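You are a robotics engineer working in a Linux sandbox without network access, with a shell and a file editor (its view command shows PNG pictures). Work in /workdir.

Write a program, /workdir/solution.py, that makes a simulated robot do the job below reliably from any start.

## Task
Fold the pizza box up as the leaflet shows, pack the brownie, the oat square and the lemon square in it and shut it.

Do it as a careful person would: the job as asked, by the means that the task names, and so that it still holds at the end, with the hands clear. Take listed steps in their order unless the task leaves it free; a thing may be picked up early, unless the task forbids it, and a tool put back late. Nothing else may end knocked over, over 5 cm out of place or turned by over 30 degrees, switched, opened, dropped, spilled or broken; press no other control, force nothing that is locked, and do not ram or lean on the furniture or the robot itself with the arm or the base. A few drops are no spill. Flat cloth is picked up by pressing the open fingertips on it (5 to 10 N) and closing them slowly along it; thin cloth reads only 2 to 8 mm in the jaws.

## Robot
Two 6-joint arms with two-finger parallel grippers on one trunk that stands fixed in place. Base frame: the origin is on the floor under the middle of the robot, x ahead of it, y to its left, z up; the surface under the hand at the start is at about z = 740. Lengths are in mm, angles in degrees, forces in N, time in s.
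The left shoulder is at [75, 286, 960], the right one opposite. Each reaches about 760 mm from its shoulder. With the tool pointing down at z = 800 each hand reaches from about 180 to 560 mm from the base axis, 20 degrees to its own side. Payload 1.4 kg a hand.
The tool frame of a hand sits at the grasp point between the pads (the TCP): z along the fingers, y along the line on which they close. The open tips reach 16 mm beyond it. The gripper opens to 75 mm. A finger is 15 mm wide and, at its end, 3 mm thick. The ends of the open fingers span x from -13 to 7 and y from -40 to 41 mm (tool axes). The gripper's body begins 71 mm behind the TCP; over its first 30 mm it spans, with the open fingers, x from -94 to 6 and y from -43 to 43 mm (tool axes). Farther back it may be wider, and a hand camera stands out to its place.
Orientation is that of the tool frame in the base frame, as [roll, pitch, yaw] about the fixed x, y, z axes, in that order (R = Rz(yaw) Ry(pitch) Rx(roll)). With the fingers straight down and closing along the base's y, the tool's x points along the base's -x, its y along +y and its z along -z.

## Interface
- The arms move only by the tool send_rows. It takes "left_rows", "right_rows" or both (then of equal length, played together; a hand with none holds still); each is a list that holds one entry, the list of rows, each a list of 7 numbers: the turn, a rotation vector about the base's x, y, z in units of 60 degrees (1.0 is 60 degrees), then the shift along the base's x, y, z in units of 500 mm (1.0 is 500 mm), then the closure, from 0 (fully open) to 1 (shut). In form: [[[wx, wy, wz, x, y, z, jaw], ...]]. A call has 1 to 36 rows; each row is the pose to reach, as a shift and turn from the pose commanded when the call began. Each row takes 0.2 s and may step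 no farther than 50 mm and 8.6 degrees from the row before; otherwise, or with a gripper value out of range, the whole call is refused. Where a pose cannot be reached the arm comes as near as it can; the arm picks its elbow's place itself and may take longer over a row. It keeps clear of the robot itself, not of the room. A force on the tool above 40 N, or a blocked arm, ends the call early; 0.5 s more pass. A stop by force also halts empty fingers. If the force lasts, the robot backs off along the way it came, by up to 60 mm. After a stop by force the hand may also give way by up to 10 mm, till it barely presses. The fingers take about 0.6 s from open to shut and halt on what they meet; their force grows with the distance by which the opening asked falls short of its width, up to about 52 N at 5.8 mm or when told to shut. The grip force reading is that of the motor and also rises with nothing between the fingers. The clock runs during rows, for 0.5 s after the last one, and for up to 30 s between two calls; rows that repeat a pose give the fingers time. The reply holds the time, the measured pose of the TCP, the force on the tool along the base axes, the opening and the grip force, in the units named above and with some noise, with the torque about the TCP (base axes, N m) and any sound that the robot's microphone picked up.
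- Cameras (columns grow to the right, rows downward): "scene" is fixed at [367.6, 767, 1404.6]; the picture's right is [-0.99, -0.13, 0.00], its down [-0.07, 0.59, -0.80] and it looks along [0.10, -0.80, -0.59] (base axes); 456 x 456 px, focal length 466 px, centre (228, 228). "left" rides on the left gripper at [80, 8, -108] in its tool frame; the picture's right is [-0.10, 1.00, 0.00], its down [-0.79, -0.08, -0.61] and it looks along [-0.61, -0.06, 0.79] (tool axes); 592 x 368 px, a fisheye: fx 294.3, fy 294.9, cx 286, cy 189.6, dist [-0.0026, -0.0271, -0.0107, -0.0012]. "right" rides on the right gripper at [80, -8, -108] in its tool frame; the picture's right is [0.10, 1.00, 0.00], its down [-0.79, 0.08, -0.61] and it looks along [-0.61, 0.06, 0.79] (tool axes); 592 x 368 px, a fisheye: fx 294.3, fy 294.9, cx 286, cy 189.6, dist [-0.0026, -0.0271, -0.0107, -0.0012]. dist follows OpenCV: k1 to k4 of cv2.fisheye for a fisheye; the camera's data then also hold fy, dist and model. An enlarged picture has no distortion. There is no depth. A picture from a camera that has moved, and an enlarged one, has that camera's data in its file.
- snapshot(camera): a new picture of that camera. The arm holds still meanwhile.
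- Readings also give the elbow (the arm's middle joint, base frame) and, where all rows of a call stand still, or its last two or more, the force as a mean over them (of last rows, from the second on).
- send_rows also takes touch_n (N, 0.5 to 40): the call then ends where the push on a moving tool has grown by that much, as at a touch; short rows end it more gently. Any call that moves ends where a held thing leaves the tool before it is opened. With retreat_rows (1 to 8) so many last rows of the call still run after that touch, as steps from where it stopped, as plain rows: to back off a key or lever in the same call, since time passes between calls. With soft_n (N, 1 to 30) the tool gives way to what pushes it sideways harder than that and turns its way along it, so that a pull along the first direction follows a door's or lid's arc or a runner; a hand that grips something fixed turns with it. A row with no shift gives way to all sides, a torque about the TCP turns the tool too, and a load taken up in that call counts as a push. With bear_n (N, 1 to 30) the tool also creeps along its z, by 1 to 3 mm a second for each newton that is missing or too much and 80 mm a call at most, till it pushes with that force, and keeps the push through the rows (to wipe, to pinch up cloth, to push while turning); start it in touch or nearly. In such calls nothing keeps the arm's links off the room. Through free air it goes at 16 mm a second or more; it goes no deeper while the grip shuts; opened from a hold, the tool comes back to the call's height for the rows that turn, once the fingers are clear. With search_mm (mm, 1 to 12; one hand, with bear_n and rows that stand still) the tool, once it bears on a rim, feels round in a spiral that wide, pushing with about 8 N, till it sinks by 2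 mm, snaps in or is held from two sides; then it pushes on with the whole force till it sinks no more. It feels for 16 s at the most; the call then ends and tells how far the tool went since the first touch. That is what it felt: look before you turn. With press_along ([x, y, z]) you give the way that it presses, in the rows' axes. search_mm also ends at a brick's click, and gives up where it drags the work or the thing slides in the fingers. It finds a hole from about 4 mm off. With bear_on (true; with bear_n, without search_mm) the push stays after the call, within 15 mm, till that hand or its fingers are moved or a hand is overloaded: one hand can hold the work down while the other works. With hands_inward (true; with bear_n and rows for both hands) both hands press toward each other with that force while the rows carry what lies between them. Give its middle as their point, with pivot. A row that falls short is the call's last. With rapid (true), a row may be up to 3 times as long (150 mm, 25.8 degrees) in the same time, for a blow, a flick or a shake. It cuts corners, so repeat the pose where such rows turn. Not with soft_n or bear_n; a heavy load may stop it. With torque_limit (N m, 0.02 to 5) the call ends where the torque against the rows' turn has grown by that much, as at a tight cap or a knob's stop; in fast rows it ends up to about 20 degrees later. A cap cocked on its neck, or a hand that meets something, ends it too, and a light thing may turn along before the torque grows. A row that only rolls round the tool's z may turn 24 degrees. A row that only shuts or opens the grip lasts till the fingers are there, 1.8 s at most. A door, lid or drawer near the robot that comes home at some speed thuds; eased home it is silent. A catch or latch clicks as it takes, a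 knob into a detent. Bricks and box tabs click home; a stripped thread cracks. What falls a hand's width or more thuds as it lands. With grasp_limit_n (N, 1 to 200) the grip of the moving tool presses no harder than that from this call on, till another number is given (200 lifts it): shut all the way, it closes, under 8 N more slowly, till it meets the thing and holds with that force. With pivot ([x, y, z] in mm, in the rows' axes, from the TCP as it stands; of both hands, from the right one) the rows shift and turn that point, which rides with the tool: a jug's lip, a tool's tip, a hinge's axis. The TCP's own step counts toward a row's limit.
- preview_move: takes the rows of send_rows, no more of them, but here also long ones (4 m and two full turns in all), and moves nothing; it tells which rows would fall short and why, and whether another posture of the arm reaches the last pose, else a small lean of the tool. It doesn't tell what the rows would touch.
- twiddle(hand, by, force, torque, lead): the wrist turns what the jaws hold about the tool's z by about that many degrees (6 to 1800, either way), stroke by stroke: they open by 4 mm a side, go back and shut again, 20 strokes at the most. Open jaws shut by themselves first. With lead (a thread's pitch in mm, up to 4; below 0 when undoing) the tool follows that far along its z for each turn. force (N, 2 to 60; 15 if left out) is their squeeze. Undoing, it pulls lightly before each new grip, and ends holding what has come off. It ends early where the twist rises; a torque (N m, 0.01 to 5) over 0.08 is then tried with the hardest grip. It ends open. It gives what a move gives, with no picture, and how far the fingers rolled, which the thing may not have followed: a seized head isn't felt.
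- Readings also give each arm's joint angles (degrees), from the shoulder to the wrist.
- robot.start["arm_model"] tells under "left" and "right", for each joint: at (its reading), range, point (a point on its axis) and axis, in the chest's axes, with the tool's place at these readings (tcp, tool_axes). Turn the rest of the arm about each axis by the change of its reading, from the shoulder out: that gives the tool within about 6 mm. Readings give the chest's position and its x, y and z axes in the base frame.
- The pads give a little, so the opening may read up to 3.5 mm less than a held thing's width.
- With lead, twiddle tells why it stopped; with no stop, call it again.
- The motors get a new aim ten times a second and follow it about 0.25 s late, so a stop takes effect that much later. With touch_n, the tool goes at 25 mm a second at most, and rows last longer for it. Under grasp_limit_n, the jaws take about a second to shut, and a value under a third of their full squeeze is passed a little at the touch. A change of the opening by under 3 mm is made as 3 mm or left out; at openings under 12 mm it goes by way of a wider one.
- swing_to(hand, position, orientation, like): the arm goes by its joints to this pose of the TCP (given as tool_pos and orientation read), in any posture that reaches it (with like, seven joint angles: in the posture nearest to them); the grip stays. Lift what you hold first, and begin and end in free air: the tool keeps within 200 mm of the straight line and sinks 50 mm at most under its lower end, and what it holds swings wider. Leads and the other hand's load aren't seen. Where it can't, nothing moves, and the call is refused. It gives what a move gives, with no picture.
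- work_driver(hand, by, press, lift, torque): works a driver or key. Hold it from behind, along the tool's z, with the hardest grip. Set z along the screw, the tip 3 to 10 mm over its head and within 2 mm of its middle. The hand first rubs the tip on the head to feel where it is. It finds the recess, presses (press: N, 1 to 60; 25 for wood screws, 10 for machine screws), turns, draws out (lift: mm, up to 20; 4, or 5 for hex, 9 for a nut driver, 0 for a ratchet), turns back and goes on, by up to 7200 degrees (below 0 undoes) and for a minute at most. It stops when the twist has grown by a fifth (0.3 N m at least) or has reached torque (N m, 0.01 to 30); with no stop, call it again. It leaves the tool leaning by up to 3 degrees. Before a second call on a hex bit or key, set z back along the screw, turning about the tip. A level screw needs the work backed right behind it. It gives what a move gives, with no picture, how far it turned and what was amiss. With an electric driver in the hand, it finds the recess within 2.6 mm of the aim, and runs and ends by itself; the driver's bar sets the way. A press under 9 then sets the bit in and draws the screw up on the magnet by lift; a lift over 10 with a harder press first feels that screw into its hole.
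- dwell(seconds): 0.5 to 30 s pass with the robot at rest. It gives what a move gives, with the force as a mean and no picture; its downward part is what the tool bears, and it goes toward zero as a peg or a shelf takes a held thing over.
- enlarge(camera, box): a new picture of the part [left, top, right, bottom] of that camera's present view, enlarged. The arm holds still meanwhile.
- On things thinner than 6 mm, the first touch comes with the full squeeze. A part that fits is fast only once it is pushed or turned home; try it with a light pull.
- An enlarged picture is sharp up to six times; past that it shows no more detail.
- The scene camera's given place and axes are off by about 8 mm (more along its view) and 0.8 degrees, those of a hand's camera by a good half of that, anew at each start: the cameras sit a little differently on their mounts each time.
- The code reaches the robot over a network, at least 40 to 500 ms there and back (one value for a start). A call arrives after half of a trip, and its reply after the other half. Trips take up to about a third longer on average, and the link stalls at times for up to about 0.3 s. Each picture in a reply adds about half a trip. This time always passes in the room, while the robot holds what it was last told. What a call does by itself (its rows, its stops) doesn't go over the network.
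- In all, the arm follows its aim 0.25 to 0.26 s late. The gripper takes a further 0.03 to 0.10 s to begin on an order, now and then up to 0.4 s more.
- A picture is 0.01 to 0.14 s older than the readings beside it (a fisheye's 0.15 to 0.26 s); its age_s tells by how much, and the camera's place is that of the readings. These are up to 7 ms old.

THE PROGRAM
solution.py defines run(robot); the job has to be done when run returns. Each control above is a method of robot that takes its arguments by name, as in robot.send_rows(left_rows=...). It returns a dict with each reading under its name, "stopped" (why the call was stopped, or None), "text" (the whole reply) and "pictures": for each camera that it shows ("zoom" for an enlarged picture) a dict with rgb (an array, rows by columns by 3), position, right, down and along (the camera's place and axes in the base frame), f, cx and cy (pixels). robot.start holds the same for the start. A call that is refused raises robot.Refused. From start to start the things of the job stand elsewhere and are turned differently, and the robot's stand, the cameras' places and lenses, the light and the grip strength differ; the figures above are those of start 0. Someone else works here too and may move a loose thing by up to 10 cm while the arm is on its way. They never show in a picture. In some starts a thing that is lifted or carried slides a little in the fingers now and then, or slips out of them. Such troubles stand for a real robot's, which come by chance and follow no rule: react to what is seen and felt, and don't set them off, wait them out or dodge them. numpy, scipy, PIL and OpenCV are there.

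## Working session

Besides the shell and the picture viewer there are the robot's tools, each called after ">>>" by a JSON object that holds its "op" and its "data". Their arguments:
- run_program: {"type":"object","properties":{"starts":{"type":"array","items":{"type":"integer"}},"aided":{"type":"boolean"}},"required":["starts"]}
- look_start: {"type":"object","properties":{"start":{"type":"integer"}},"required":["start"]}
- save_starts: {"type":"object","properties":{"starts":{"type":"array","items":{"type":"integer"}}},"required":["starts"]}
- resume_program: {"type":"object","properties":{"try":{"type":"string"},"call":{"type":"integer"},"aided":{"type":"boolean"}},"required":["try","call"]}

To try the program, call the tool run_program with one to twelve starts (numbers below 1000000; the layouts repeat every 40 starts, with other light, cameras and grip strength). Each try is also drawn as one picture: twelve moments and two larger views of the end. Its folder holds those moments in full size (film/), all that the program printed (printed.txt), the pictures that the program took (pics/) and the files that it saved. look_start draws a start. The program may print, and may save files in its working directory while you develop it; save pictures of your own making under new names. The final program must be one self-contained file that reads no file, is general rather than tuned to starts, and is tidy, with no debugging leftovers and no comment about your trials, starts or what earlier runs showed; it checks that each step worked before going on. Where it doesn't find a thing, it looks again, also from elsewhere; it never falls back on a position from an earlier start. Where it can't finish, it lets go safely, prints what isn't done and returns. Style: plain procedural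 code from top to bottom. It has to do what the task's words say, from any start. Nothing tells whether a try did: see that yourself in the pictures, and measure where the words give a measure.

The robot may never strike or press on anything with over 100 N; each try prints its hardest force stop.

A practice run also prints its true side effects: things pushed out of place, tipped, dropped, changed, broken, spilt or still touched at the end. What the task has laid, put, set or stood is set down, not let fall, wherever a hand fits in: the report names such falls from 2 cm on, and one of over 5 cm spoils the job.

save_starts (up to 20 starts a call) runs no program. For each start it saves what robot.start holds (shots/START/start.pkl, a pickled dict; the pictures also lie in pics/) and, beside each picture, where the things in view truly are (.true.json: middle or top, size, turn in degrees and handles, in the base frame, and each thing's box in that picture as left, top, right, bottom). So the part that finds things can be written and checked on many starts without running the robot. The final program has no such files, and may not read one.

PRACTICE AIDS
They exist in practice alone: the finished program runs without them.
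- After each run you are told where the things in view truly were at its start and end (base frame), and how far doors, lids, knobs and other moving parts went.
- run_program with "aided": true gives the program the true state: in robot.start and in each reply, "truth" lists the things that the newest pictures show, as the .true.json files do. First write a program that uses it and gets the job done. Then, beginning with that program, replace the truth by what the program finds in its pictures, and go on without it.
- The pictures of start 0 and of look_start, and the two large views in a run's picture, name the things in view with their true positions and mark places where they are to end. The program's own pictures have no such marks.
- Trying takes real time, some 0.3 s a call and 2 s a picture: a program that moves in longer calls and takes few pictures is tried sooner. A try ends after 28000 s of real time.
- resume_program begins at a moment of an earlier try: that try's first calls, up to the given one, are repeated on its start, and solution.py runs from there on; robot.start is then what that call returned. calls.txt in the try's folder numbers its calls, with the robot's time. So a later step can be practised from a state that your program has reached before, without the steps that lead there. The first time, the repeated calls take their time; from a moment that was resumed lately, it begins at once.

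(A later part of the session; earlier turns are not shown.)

```bash
cd /workdir; wc -c src/*.py; cat tmp/main.py; python3 dev/sum2.py 071 2-3 | cut -c1-260 | head -150
```

```text
 14324 src/a_arm.py
 11596 src/b_box.py
 14178 src/c_see.py
  8600 src/d_look.py
 25367 src/e_fold.py
 19771 src/f_pack.py
  1854 src/g_run.py
  8058 src/z_dev.py
103748 total
LAST=7;TMAX=2200;GOON=(3,);FIX=False
[40] |2@154 D {rs109/89,rfe-4/-14,rbe-1/-15} 161l {ls85,lfe88,rs110/89,rfe-4/-14,rbe-1/-15} D {rs110/88,rfe-4/-14,rbe-1/-15} 184r {rs82,rfe87,rbe-2/-15} 198l {ls86,lbe90,rbe-3/-15} D {rbe-4/-15} 219r {lfe82/88,rs86,rbe84} |3@231 231l {fw18,wt1,iw0} 238r 247!th
[45] |2@194 D 201l {ls83,lfe85} D 224r BAD.79d2,1,1{rs86,rfe78/83} 238r {rs84,rfe89} 250l {ls83,lbe85} D 271r(9) {lfe80/85,rs86,rbe87} |3@283 283l {fw18,wt1,iw1} 290l 300!the inner wall is not down {fw52,wt48,iw6/1,lfe80/85} 305r {fw90,wt84/78,iw96/101} 321r c
[48] |2@155 D 162l {ls86,lfe87} D 185r(10) {rs84,rfe86} 199l {ls86,lbe85} D 220r {rs84,rbe88} |3@232 D 239l {fw18,wt1,iw0} 246r 255!the inner wall is not down BAD.73d1,1,-1{fw42/51,wt52/7,iw8/1} {fw51,wt7,iw1} 262r 272!the inner wall is not down {fw52,wt5/12,i
[49] |2@146 D 149!the side wall is not in the jaws {ls113/75,lfe0/-17,lbe2/-19} D 155!the side wall is not in the jaws {ls112/75,lfe1/-17,lbe3/-18} D 161!the side wall is not in the jaws {ls111/75,lfe1/-17,lbe3/-18} D 167!the side wall is not in the jaws {ls11
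[53] |2@151 D 158l {ls85,lfe85} D 181r {rs86,rfe86} 195l {ls85,lbe87} D 216r 219!40N {rs86,rbe-9} 224r {rs84,rbe84} |3@236 236l {fw17,wt1,iw1} D {lfe79/84} 250r 259!the inner wall is not down {fw57,wt8/18,iw11/2,ls75/69,lfe79/85,rs83/73} 264r 274!the inner wal
[57] |2@164 D 167!the side wall is not in the jaws {ls113/84,lfe-3/-11,lbe-2/-11,rfe-1/-10,rbe-2/-11} D 173!the side wall is not in the jaws {ls113/82,lfe-3/-11,lbe-3/-11,rfe-1/-10,rbe-4/-11} D 179!the side wall is not in the jaws {ls113/82,lfe-3/-11,lbe-3/-11
[59] |2@144 D {ls109/92,lfe1/-32,lbe2/-32,rs111/92,rfe1/-33,rbe1/-34} D {ls109/92,lfe1/-29,lbe3/-32,rs111/92,rfe1/-33,rbe1/-34} D {ls107/92,lfe3/-29,lbe3/-32,rs112/92,rfe1/-33,rbe1/-34} D {ls109/92,lfe2/-29,lbe1/-32,rs113/92,rfe1/-33,rbe2/-34} D {ls109/92,lfe2
[66] |2@142 D {lfe-3/-21,lbe-2/-22} 149l {ls85,lfe86,lbe-2/-22} 164r {lbe-0/-22,rs84,rfe86} 179l {ls90,lbe-16} 192l {ls86,lbe85} 204r {rs84,rbe84} |3@217 217l {fw18,wt1,iw-0,ls84/90} 224l 234!the inner wall is not down {fw52,wt52,iw8/1,ls84/90,lfe81/87} 239l 2
[71] |2@166 D 173l {ls86,lfe89} D 197r(10) {rs85,rfe86} 211l {ls87,lbe88} D 232l(9) {rs85,rbe85} |3@245 245l {fw18,wt1,iw0} 253r 260!40N {fw49,wt6/15,iw8/1} D {wt5/15,iw7/1} 274r 283!the inner wall is not down BAD.81d-1,1,0{fw57/51,wt2/15,iw1} 288r 298!the inn
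[78] |2@149 D {lfe-1/-20,lbe-2/-20,rfe-0/-21,rbe0/-21} D {lfe-1/-20,lbe-1/-20,rfe-0/-20,rbe-2/-21} 163l(-99) {ls86,lfe85,lbe-1/-20,rfe-0/-20,rbe-2/-21} 179l {ls86,lfe90,lbe-2/-20,rfe-0/-20,rbe-2/-21} D {lbe-2/-20,rfe-0/-20,rbe-0/-21} D {lbe-2/-20,rfe-1/-20,rbe
```

```bash
cd /workdir; cat src/a_arm.py src/b_box.py
```

```text
"""Fold the pizza box as its leaflet shows, pack the three cakes in it and shut it.

Lengths are in mm, forces in N. The box frame has its origin on the table under the middle of the
box's floor, x across the box and y toward the lid.
"""
import re
from contextlib import suppress
from itertools import cycle, product

import cv2
import numpy as np
from scipy.ndimage import map_coordinates
from scipy.optimize import least_squares
from scipy.spatial import cKDTree
from scipy.spatial.transform import Rotation

HANDS = ('left', 'right')
OTHER = {'left': 'right', 'right': 'left'}
SIGN = {'left': 1, 'right': -1}
TABLE = 740.0
X_AXIS, Y_AXIS, UP = np.eye(3)
DOWN = np.diag([-1.0, 1.0, -1.0])
S = {}  # what is known just now: the robot, its arms, the box and the room round it


class Setback(Exception):
    """A move or a step did not go as planned."""


class Unfinished(Exception):
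    """The job cannot be taken further."""


def sind(a):
    return np.sin(np.radians(a))


def cosd(a):
    return np.cos(np.radians(a))


def norm(v):
    return np.linalg.norm(v, axis=-1)


def rot(w):
    w = np.asarray(w, float)
    return Rotation.from_rotvec(w.reshape(-1, 3)).as_matrix().reshape(w.shape[:-1] + (3, 3))


def turn(axis, degrees):
    return rot(np.radians(np.asarray(degrees, float))[..., None] * axis)


def rotvec(R):
    return Rotation.from_matrix(R.reshape(-1, 3, 3)).as_rotvec().reshape(R.shape[:-1])


def times(R, v):
    return (R @ np.asarray(v, float)[..., None])[..., 0]


def inverse(R):
    return np.swapaxes(R, -1, -2)


# ---------------------------------------------------------------- the arms

Q_ZERO = np.radians([0, 0, 90, 0, 90, 0])
Q_LOW = np.radians([-148, -88, 2, -88, 2, -118])
Q_HIGH = np.radians([173, 118, 175, 88, 178, 118])
JOINTS = np.array([[60, 0, 919.1], [80, 0, 960], [80, 0, 1224], [325, 0, 1284], [399, 0, 1284], [434.3, 0, 1284]])
TCP = np.array([565.3, 0, 1240])
TOOL = np.array([[0, 0, 1.0], [0, 1, 0], [-1, 0, 0]])
TIP = np.array([0, 0, 14.0])  # the fingertips in the tool frame
MASSES = [(1, 1.24, (80, 0, 1092)), (2, 0.85, (202.5, 0, 1254)), (3, 0.46, (362, 0, 1284)),
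          (4, 0.35, (434.3, 0, 1284)), (5, 0.7, (480.3, 0, 1280))]  # link, kg, place
STIFFNESS = np.array([80, 80, 80, 10, 10, 10.0])  # N m per radian
FRICTION = np.radians([0.45, 0.85, 0.55, 0.3, 0.45, 0.45])  # how far the joints trail their command
LASH = np.array([0.185, 0.03, 0.05, 0.05, 0.04, 0.08])  # how far they trail their reading, degrees
Q_USUAL = np.radians([20, 25, 85, 70, 90, 0])
# Errors of an arm, as expected and their spread. Rows: the joints' offsets, their bend per N m of weight, their play
# under it and their drift per radian (degrees); the shift and turn of the camera on its mount, and of the arm's foot.
ERRORS = np.array([[0, 0.7, -0.3, 0, 0, 0], [0, 0, 0.22, 0, 0, 0], [0, 0, 0, 0.2, 0.05, 0.35],
                   [0, 0, -0.4, -0.55, -0.4, 0], [0, 0, 0, 0, 0, 0], [5, 0, -2.5, 0, -1.2, 0]])
ERROR_SPREAD = np.array([[0.7, 0.7, 0.7, 2, 2, 2], [0, 0, 0.03, 0, 0.3, 0], [0, 0, 0, 0.2, 0, 0.3],
                         [0.3, 0.3, 0.3, 0.3, 0.3, 0.3], [3, 3, 4, 0.35, 0.35, 0.35], [15, 8, 5, 0.4, 0.6, 0]])
AS_READ = 0 * ERRORS  # the arm as the robot takes it to be


def foot(hand, errors=None):
    """Turn and shift that take an arm to its place on the trunk."""
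    shift, tilt = np.split((S['errors'][hand] if errors is None else errors)[5], 2)
    R, pivot = rot(np.radians(tilt)), np.array([60, 0, 900])
    return R, pivot - R @ pivot + shift + [0, 300 * SIGN[hand], 0]


def links(hand, q, errors=None):
    """Turn and shift of each link, and the point and direction of each joint's axis."""
    s = SIGN[hand]
    axes = np.array([[0, 0, -s], [0, 1, 0], [0, 1, 0], [0, 1, 0], [0, 0, s], [-s, 0, 0]], float)
    turns, (R, t), out = rot((q - Q_ZERO)[..., None] * axes), foot(hand, errors), []
    for i in range(6):
        point = R @ JOINTS[i] + t + 0 * q[..., :3]
        R = R @ turns[..., i, :, :]
        t = point - R @ JOINTS[i]
        out.append((R, t, point, R @ axes[i]))
    return out


def forward(hand, q, errors=None):
    R, t = links(hand, q, errors)[5][:2]
    return R @ TCP + t, R @ TOOL


def backward(hand, p, R, errors=None):
    """Joint angles for a tool pose, and their margin to the limits in degrees (below 0: out of reach)."""
    s, (R0, t0) = SIGN[hand], foot(hand, errors)
    c = (p + R @ [-44, 0, -166.3] - t0) @ R0 - [60, 0, 960]
    az = np.arctan2(c[..., 1], c[..., 0])
    ca, sa = np.cos(az)[..., None], np.sin(az)[..., None]
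    M = R0.T @ R @ TOOL.T
    m0, m1 = ca * M[..., 0, :] + sa * M[..., 1, :], ca * M[..., 1, :] - sa * M[..., 0, :]
    pitch = (np.arctan2(-M[..., 2, 0], m0[..., 0]) + np.pi / 2) % (2 * np.pi) - np.pi / 2
    r, z = np.hypot(c[..., 0], c[..., 1]) - 20 - 74 * np.cos(pitch), c[..., 2] + 74 * np.sin(pitch)
    d = np.hypot(r, z)
    upper = np.arctan2(r, z) - np.arccos(np.clip((264 ** 2 + d * d - 252.24 ** 2) / (528 * d), -1, 1))
    fore = np.arctan2(r - 264 * np.sin(upper), z - 264 * np.cos(upper)) % (2 * np.pi) - np.radians(76.24)
    q = np.stack([-s * az, upper, fore - upper + np.pi / 2, pitch - fore,
                  np.pi / 2 + s * np.arcsin(np.clip(m1[..., 0], -1, 1)), -s * np.arctan2(-m1[..., 2], m1[..., 1])], -1)
    return q, np.minimum(np.degrees(np.minimum(q - Q_LOW, Q_HIGH - q)).min(-1), (514 - d) / 2)


def torques(L, point, force):
    """Joint torques (N m) of a force at a point."""
    return np.stack([(np.cross(axis, point - at) * force).sum(-1) for _, _, at, axis in L], -1) / 1000


def weight_torques(hand, q):
    L = links(hand, q)
    return sum(torques(L, L[i][0] @ c + L[i][1], -9.81 * m * UP) * (np.arange(6) <= i) for i, m, c in MASSES)


def misreading(hand, q, lag=0.0, errors=None, tau=None):
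    """True minus read joint angles; `lag` is how far the readings are behind their command, `tau` the load."""
    offset, bend, play, drift = (S['errors'][hand] if errors is None else errors)[:4]
    tau = weight_torques(hand, q) if tau is None else tau
    return np.radians(offset + bend * tau + play * np.tanh(tau / 0.05) + drift * (q - Q_USUAL) - LASH * np.tanh(lag / 0.0026))


def read_joints(hand):
    R = Rotation.from_euler('xyz', S['reply'][hand + '_orientation'], degrees=True).as_matrix()
    return backward(hand, np.array(S['reply'][hand + '_tool_pos']), R, AS_READ)[0]


def true_joints(hand):
    q = read_joints(hand)
    lag = S[hand]['sent'] - q
    return q + misreading(hand, q, lag, tau=weight_torques(hand, q) - STIFFNESS * lag * S[hand]['F'].any())


def opening(hand):
    return S['reply'][hand + '_gripper_width']


def take_over(hand, w):
    """Go on from where the arm is read to be."""
    q = read_joints(hand)
    S[hand] = dict(sent=q, aim=q + misreading(hand, q), lead=np.zeros(6), w=w, F=np.zeros(3), off=np.zeros(3), adrift=True)


# ---------------------------------------------------------------- moving

def pose(p, R, w=None, off=TIP, F=(0, 0, 0), n=0):
    """A waypoint: the tool's point `off` is at p and pushes with F; the jaws are w apart; n rows lead there."""
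    return dict(p=np.array(p, float), R=R, w=w, off=np.array(off, float), F=np.array(F, float), n=n)


def shifted(k, by, **changes):
    return dict(k, p=k['p'] + by, **changes)


def sided(s, way):
    """A way as it is (s = 1), or its mirror image across the box for the other hand (s = -1)."""
    M, N = np.diag([s, 1, 1]), np.diag([1, s, 1])
    return [dict(k, p=M @ k['p'], R=M @ k['R'] @ N, off=N @ k['off'], F=M @ k['F']) for k in way]


def leaning(tilt, pitch, spin=180):
    """A tool turned about the upright, then leant toward the box's right and toward its front."""
    return turn(X_AXIS, tilt) @ turn(Y_AXIS, pitch) @ turn(UP, spin) @ DOWN


def on_box(way):
    c, R = S['place']
    return [dict(k, p=c + R @ k['p'], R=R @ k['R'], F=R @ k['F']) for k in way]


def tool_poses(way):
    return np.array([k['p'] - k['R'] @ k['off'] for k in way]), np.array([k['R'] for k in way])


def call(control, **arguments):
    """Use one of the robot's controls, and count the clicks that are heard meanwhile."""
    reply = getattr(S['robot'], control)(**arguments)
    S['clicks'] += reply['text'].count('click')
    return reply


def send(jobs, resumes=3, **options):
    """Play rows of joint targets and openings, for one hand or both. Card that leaves the jaws does not end them."""
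    parts, tables = 0, {}
    for hand, rows in jobs.items():
        Q = np.vstack([S[hand]['sent'], rows[:, :6]])
        p, R = forward(hand, Q)
        parts = np.max([parts + 0 * rows[:, 0], norm(np.diff(p, axis=0)) / 44,
                        np.degrees(norm(rotvec(R[1:] @ inverse(R[:-1])))) / 7.8,
                        np.degrees(abs(np.diff(Q, axis=0))).max(1) / (5.5 if norm(S[hand]['F']) > 6 else 11)], 0)
    steps = np.concatenate([i + np.arange(1, m + 1) / m for i, m in enumerate(parts.astype(int) + 1)])
    fine = {hand: np.array([np.interp(steps, range(len(rows) + 1), np.r_[first, column]) for first, column
                            in zip(S[hand]['sent'], rows.T)] + [rows[np.ceil(steps - 1e-6).astype(int) - 1, 6]]).T
            for hand, rows in jobs.items()}
    for first in range(0, len(steps), 36):
        for hand in jobs:
            chunk = fine[hand][first:first + 36]
            (p0, R0), (p, R) = forward(hand, S[hand]['sent'], AS_READ), forward(hand, chunk[:, :6], AS_READ)
            table = np.c_[np.degrees(rotvec(R @ R0.T)) / 60, (p - p0) / 500, np.clip(1 - chunk[:, 6] / 75, 0, 1)]
            tables[hand + '_rows'] = [table.tolist()]
            S[hand].update(sent=chunk[-1, :6], w=chunk[-1, 6])
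        S['reply'] = reply = call('send_rows', **options, **tables)
        short = re.search(r'\(row (\d+): ([^;]*); short by', reply['text'])
        if reply['stopped'] and 'held thing' in reply['stopped'] and resumes:
            row = min(first + int(re.search(r'\d+', reply['stopped'])[0]), len(steps) - 1)
            pressing = {hand: np.r_[S[hand]['sent'], S[hand]['w']][None] for hand in HANDS
                        if hand not in jobs and S[hand]['F'].any()}
            for hand in HANDS:
                S[hand].update(sent=read_joints(hand), adrift=True)
            if pressing:
                send(pressing)
            return send({hand: rows[row:] for hand, rows in fine.items()}, resumes - 1, **options)
        if reply['stopped'] or short:
            for hand in HANDS if reply['stopped'] else jobs:
                take_over(hand, 0 if S[hand]['w'] == 0 else opening(hand))
                if not reply['stopped']:
                    S[hand]['sent'] = fine[hand][first + int(short[1]) - 1, :6]
            S['margin'] = min(S['margin'] + 4 * ('body' in reply['text']), 18)
            raise Setback(reply['stopped'] or short[2])


def swing_true(hand):
    """After a stop or a shortfall, make the arm's command the one that is kept here."""
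    p, R = forward(hand, S[hand]['sent'], AS_READ)
    try:
        S['reply'] = call(
            'swing_to', hand=hand, position=p.tolist(), like=list(S['reply'][hand + '_joint angles']),
            orientation=Rotation.from_matrix(R).as_euler('xyz', degrees=True).tolist())
        S[hand]['adrift'] = False
    except S['robot'].Refused as refusal:
        print('Refused:', refusal)


def follow(jobs, wait=0, **options):
    """Take the arms through true joint angles, allowing for misreading and friction."""
    rows = {}
    for hand, (Q, W, push) in jobs.items():
        arm, lead = S[hand], []
        for step in np.diff(np.vstack([arm['aim'], Q]), axis=0):
            arm['lead'] = np.clip(arm['lead'] + 3 * step, -FRICTION, FRICTION)
            lead.append(arm['lead'])
        aims = np.c_[np.clip(Q - misreading(hand, Q) + lead + push, Q_LOW + 0.02, Q_HIGH - 0.02), W]
        rows[hand], arm['aim'] = np.vstack([aims] + [aims[-1]] * wait), Q[-1]
    send(rows, **options)


def overshoot(hand, Q, point, force):
    """How far the soft joints must be aimed beyond Q to push with that force."""
    push = torques(links(hand, Q), point, force) / STIFFNESS
    return push * np.minimum(1, 76 / (norm(forward(hand, Q + push)[0] - forward(hand, Q)[0]) + 1e-9))[..., None]


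def straight(hand, way, step, swing):
    """Joint angles, openings and pushes that lead straight from waypoint to waypoint."""
    arm, rows = S[hand], []
    (p, R), w, F, off = forward(hand, arm['aim']), arm['w'], arm['F'], arm['off']
    for k in way:
        start, v = p + R @ k['off'], rotvec(k['R'] @ R.T)
        far = max(norm(k['p'] - start), norm(k['p'] - k['R'] @ k['off'] - p))
        n = k['n'] or int(max(far / step, np.degrees(norm(v)) / swing, norm(k['F'] - F) / 3.5)) + 1
        w = w if k['w'] is None else k['w']
        for t in np.arange(1, n + 1) / n:
            Rt, c = rot(v * t) @ R, start + (k['p'] - start) * t
            rows.append((c - Rt @ k['off'], Rt, w, c + Rt @ (off - k['off']) * (1 - t), F + (k['F'] - F) * t))
        p, R, F, off = rows[-1][0], rows[-1][1], k['F'], k['off']
    P, R, W, touch, forces = (np.array(column) for column in zip(*rows))
    Q, margin = backward(hand, P, R)
    if margin.min() < -1:
        raise Setback('a pose is beyond the %s arm' % hand)
    return Q, W, overshoot(hand, Q, touch, forces)


def move_hands(ways, step=30, swing=6.5, **options):
    follow({hand: straight(hand, way, step, swing) for hand, way in ways.items()}, **options)
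    for hand, way in ways.items():
        S[hand].update(F=way[-1]['F'], off=way[-1]['off'])


def move(hand, way, **options):
    move_hands({hand: way}, **options)


def work(hand, way, **options):
    move(hand, on_box(way), **options)


def fingertips(hand):
    p, R = forward(hand, true_joints(hand))
    return p + R @ TIP


def touching(hand):
    """Where that point of the tool is which its last waypoint was about."""
    p, R = forward(hand, true_joints(hand))
    return p + R @ S[hand]['off']


def pushing(hand):
    """The force with which the tool pushes, from how far the joints stay behind their command."""
    q, trust = read_joints(hand), 1 / np.array([0.4, 1.3, 0.8, 0.1, 0.08, 0.08])
    p, R = forward(hand, q)
    J = torques(links(hand, q), p + R @ S[hand]['off'], np.eye(3)).T
    return np.linalg.lstsq(J * trust[:, None], STIFFNESS * (S[hand]['sent'] - q) * trust, rcond=None)[0]


# ---------------------------------------------------------------- the box

def mirrored(half):
    return half + [(-x, y) for x, y in half[::-1]]


def flipped(s, outline):
    return [(s * x, y) for x, y in outline]


# Each panel: its parent, a point of its crease, the way out from there and its outline, all as it lies flat.
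PANELS = {'floor': (None, (0, 0), (0, 1), mirrored([(76.5, 81.6), (76.5, -81.6)])),
          'front wall': ('floor', (0, -81.6), (0, -1), mirrored([(76.3, -81.6), (76.3, -128.6)])),
          'wall top': ('front wall', (0, -128.6), (0, -1), mirrored([(72.4, -128.6), (72, -135.3)])),
          'inner wall': ('wall top', (0, -135.3), (0, -1), mirrored([(72, -135.3), (69.6, -178.4)])),
          'back wall': ('floor', (0, 81.6), (0, 1), mirrored([(75.5, 128.9), (75.5, 81.6)])),
          'lid': ('back wall', (0, 128.9), (0, 1), mirrored([(72, 280.4), (72, 128.9)])),
          'lid flap': ('lid', (0, 280.4), (0, 1), mirrored([(54.8, 318.5), (66.4, 280.4)]))}
LATCHED = {'front wall': 89.4, 'wall top': 84, 'inner wall': 96, 'left side': 89.5, 'right side': 89.5,
           'left front ear': 90, 'right front ear': 90}  # the angles that the tabs in their slots fix
SIDE = {-1: 'left', 1: 'right'}
for s, name in SIDE.items():
    PANELS[name + ' side'] = ('floor', (76.5 * s, 0), (s, 0), flipped(
        s, [(76.5, 78.25), (121.9, 78.25), (121.9, -78.25), (76.5, -78.25)]))
    PANELS[name + ' front ear'] = (name + ' side', (0, -78.25), (0, -1), flipped(
        s, [(78.6, -78.25), (119.9, -78.25), (119.8, -117.2), (109.6, -136.9), (78.6, -136.9)]))
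    PANELS[name + ' back ear'] = (name + ' side', (0, 78.25), (0, 1), flipped(
        s, [(78.7, 78.25), (78.7, 131.9), (110.5, 131.9), (120, 112.4), (120, 78.25)]))
    PANELS[name + ' lid wing'] = ('lid', (72 * s, 0), (s, 0), flipped(
        s, [(72, 273), (109.7, 258.1), (109.8, 176.7), (102.6, 162.3), (94.8, 150), (86.9, 141.1), (79, 135.9),
            (72, 134.2)]))


def panel_frames(angles):
    """Turn and shift that take each panel from flat to its place in the box frame."""
    frames = {}
    for name, (parent, crease, out, _) in PANELS.items():
        R0, t0 = frames[parent] if parent else (np.eye(3), np.zeros(3))
        crease, R = np.array([*crease, 1.5]), turn(np.array([out[1], -out[0], 0.0]), angles.get(name, 0))
        frames[name] = (R0 @ R, t0 + R0 @ (crease - R @ crease))
    return frames


def spread(outline, step=8):
    """Points all over a panel."""
    P = np.array(outline, 'f4')
    grid = np.mgrid[P[:, 0].min():P[:, 0].max():step, P[:, 1].min():P[:, 1].max():step].reshape(2, -1).T
    points = [p for p in grid if cv2.pointPolygonTest(P, (float(p[0]), float(p[1])), False) > 0]
    for a, b in zip(P, np.roll(P, 1, 0)):
        points += list(np.linspace(a, b, int(norm(b - a) / step) + 2))
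    return np.c_[points, np.full(len(points), 1.5)]


PANEL_POINTS = {name: spread(panel[3]) for name, panel in PANELS.items()}


def card_points(angles, skip=()):
    return np.vstack([PANEL_POINTS[name] @ R.T + t for name, (R, t) in panel_frames(angles).items() if name not in skip])


def placed(x, y, yaw):
    return np.array([x, y, TABLE]), turn(UP, yaw)


def yaw_of(R):
    return np.degrees(np.arctan2(R[1, 0], R[0, 0]))


def spot_of(place):
    return np.array([*place[0][:2], yaw_of(place[1])])


def to_box(p):
    return (p - S['place'][0]) @ S['place'][1]


def from_box(p):
    return np.asarray(p, float) @ S['place'][1].T + S['place'][0]


# ---------------------------------------------------------------- keeping clear

# The arm as balls (x, y, z, radius): a finger and the gripper in the tool frame, the rest on its links.
FINGER = np.array([(0, 2, 8, 6), (-8, 5, -15, 13), (-15, 9, -44, 20), (-50, 10, -50, 15), (-82, 11, -56, 15)], float)
PALM = np.array([(-20, 22, -78, 24), (-68, 22, -78, 24), (-20, -22, -78, 24), (-68, -22, -78, 24), (-44, 0, -105, 32),
                 (-44, 0, -135, 32), (-44, 0, -166, 32), (92, 0, -120, 22), (20, 0, -118, 10), (55, 0, -119, 10)], float)
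LIMBS = {3: np.array([(399, 0, 1319, 40), (399, 0, 1349, 44), (325, 0, 1284, 38), (362, 0, 1314, 38)], float),
         2: np.array([(x, 0, 1284, 35) for x in (275, 225, 175, 125, 80)], float),
         1: np.array([(80, 0, z, 40) for z in (1224, 1145, 1066)], float)}
RADII = np.vstack([FINGER, FINGER, PALM, *LIMBS.values()])[:, 3]
CELL, MAP_CORNER, MAP_SHAPE = 4.0, np.array([0, -700.0]), (250, 350)  # the map of the table


def balls(hand, q, w, errors=None):
    L = links(hand, q, errors)
    R, p = L[5][0] @ TOOL, L[5][0] @ TCP + L[5][1]
    finger = FINGER[:, :3] + np.asarray(w, float)[..., None, None] * [0, 0.5, 0] + 0 * p[..., None, :]
    tool = np.concatenate([finger, finger * [1, -1, 1], PALM[:, :3] + 0 * p[..., None, :]], -2)
    limbs = [B[:, :3] @ inverse(L[i][0]) + L[i][1][..., None, :] for i, B in LIMBS.items()]
    return np.concatenate([tool @ inverse(R) + p[..., None, :]] + limbs, -2)


def aimed_balls(hand, Q, w, push=0):
    """The arm where the robot takes it to be sent."""
    return balls(hand, Q - misreading(hand, Q) + push, w, AS_READ)


def on_map(distances, P):
    cell = np.clip(((P[..., :2] - MAP_CORNER) / CELL + 0.5).astype(int), 0, np.array(MAP_SHAPE) - 1)
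    return distances[cell[..., 0], cell[..., 1]]


def off_body(hand, B):
    """Least distance of the balls from the robot's chest and shoulder."""
    d = np.minimum(np.hypot(np.maximum(B[..., 0] - 161, 0), np.maximum(B[..., 2] - 857, 0)),
                   np.hypot(B[..., 0] - 60, B[..., 1] - 300 * SIGN[hand]) - 66)
    return (d - RADII)[..., :-6].min(-1) - S['margin']


def room(B):
    """Least distance of the balls from the table and the things on it."""
    d = B[..., 2] - TABLE - 3
    d[..., [0, 1, 5, 6]] = 999
    for distances, top in S['things']:
        d = np.minimum(d, np.hypot(on_map(distances, B), np.maximum(B[..., 2] - top, 0)))
    return (d - RADII).min(-1)


def off_card(B, angles=None, skip=()):
    """Least distance of the balls from the panels that stand up."""
    P = card_points(angles or S['angles'], skip)
    P = np.vstack([from_box(P[P[:, 2] > 8]), np.zeros(3)])
    return (np.minimum(cKDTree(P).query(B, distance_upper_bound=120)[0], 120) - RADII).min(-1)


def apart(B, other):
    """Least distance of the balls from those of the other arm, in any of its poses."""
    A, C = B.reshape(-1, 3).astype('f4'), other.reshape(-1, 3).astype('f4')
    d = np.sqrt(np.maximum((A * A).sum(1)[:, None] + (C * C).sum(1) - 2 * A @ C.T, 0))
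    d -= np.tile(RADII, len(C) // len(RADII)).astype('f4')
    return (d.min(1).reshape(B.shape[:-1]) - RADII).min(-1)


def arm_now(hand):
    """The arm where it is and where it is aimed."""
    return np.array([balls(hand, S[hand]['aim'], S[hand]['w']), balls(hand, S[hand]['sent'], S[hand]['w'], AS_READ)])


def reach(hand, way):
    """Joint angles, their margins and the balls along a way, and the balls where its forces aim the arm."""
    P, R = tool_poses(way)
    Q, margin = backward(hand, P, R)
    W = [k['w'] or 0 for k in way]
    push = overshoot(hand, Q, np.array([k['p'] for k in way]), np.array([k['F'] for k in way]))
    return Q, margin, balls(hand, Q, W), aimed_balls(hand, Q, W, push)


def between(points):
    return np.vstack([np.linspace(a, b, int(np.degrees(abs(b - a).max()) / 3.5) + 2)[1:]
                      for a, b in zip(points[:-1], points[1:])])


def raised(hand, p, R, z):
    """Joint angles at the highest place up to z over a pose that the arm reaches."""
    Q, margin = backward(hand, p + np.linspace(0, max(z - p[2], 0), 9)[:, None] * UP, R + np.zeros((9, 1, 1)))
    return Q[max(np.cumprod(margin > 2).sum() - 1, 0)]


def travel(hand, target, wait=0):
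    """Go to a waypoint in free air by a route that keeps clear of everything."""
    arm, dice = S[hand], np.random.default_rng(0)
    w = arm['w'] if target['w'] is None else target['w']
    start, end = forward(hand, arm['aim']), (target['p'] - target['R'] @ target['off'], target['R'])
    goal, margin = backward(hand, *end)
    if margin < -1:
        raise Setback('a pose is beyond the %s arm' % hand)
    other, best = arm_now(OTHER[hand]), (-np.inf, None)
    for attempt in range(160):
        heights = [0, 860, 900, 950][attempt] + np.zeros(2) if attempt < 4 else dice.uniform(800, 1000, 2)
        a, b = raised(hand, *start, heights[0]), raised(hand, *end, heights[1])
        middle = (a + b) / 2 + (attempt > 3) * dice.normal(0, [0.3, 0.35, 0.25, 0.3, 0.25, 0.2])
        Q = between([arm['aim'], a, np.clip(middle, Q_LOW + 0.1, Q_HIGH - 0.1), b, goal])
        B = balls(hand, Q, max(w, arm['w']))
        tips = forward(hand, Q)[0][:, 2] - 14 - TABLE
        clear = np.min([room(B) * 2, off_body(hand, aimed_balls(hand, Q, 75)) * 2, off_card(B) * 1.5,
                        apart(B, other) - 5, tips], 0)
        score = clear.min() - min(clear[0], clear[-1], 30)
        if score > best[0]:
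            best = (score, Q)
        if score > -3:
            break
    if best[0] < -20:
        raise Setback('no clear way for the %s arm' % hand)
    p, R = forward(hand, np.vstack([arm['aim'], best[1]]))
    cost = np.cumsum(np.maximum(norm(np.diff(p, axis=0)) / 38, np.degrees(norm(rotvec(R[1:] @ inverse(R[:-1])))) / 7.2))
    at = np.linspace(0, cost[-1], int(cost[-1]) + 2)[1:]
    Q = np.array([np.interp(at, np.r_[0, cost], np.r_[first, column]) for first, column in zip(arm['aim'], best[1].T)]).T
    arm['F'], arm['off'] = np.zeros(3), target['off']
    follow({hand: (Q, [w] * len(Q), 0)}, wait=wait)
    if arm['adrift']:
        swing_true(hand)


def park(hand):
    """Take a hand out of the way, to its own side of the box."""
    y = np.clip(SIGN[hand] * S['place'][0][1] + 310, 330, 560)
    target = pose([250, y * SIGN[hand], 975], turn(UP, SIGN[hand] * (y - 300) / 6) @ DOWN, 75)
    if norm(fingertips(hand) - target['p']) > 60:
        travel(hand, target)


def lift_off(hand, height=70, w=None):
    """Stop pushing and go straight up."""
    p, R = forward(hand, S[hand]['aim'])
    top = forward(hand, raised(hand, p, R, p[2] + height))[0]
    move(hand, [pose(p + R @ TIP, R, w, n=3), pose(top + R @ TIP, R)])


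def recover():
    """After a setback: let go and lift clear."""
    for hand in HANDS:
        for _ in range(3):
            try:
                if fingertips(hand)[2] < 880 or S[hand]['F'].any():
                    lift_off(hand, w=min(opening(hand) + 20, 75) if opening(hand) > 1 else 0)
                if S[hand]['adrift']:
                    swing_true(hand)
                break
            except (Setback, S['robot'].Refused):
                take_over(hand, opening(hand))


def attempt(action, *arguments):
    """Do something, and tell whether it went through without a setback."""
    try:
        action(*arguments)
        return True
    except (Setback, S['robot'].Refused) as setback:
        print('Setback:', setback)
        recover()
        return False


def merit(hand, way, skip=None, angles=None):
    """How safely the arm goes a way on the box (under 0: not at all), and its balls on it, as reached and as aimed."""
    way = on_box(way)
    margin = backward(hand, *tool_poses(way))[1].min()
    if margin < 0:
        return 4 * margin - 20, None
    _, _, B, aimed = reach(hand, way)
    score = min(4 * margin, 2 * room(B).min(), 2 * off_body(hand, aimed).min())
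    if skip is not None and score > 0:
        score = min(score, 3 * off_card(B, angles, skip).min())
    return score, np.stack([B, aimed], 1)


def best_of(plans):
    return max(plans, key=lambda plan: plan[0])
```

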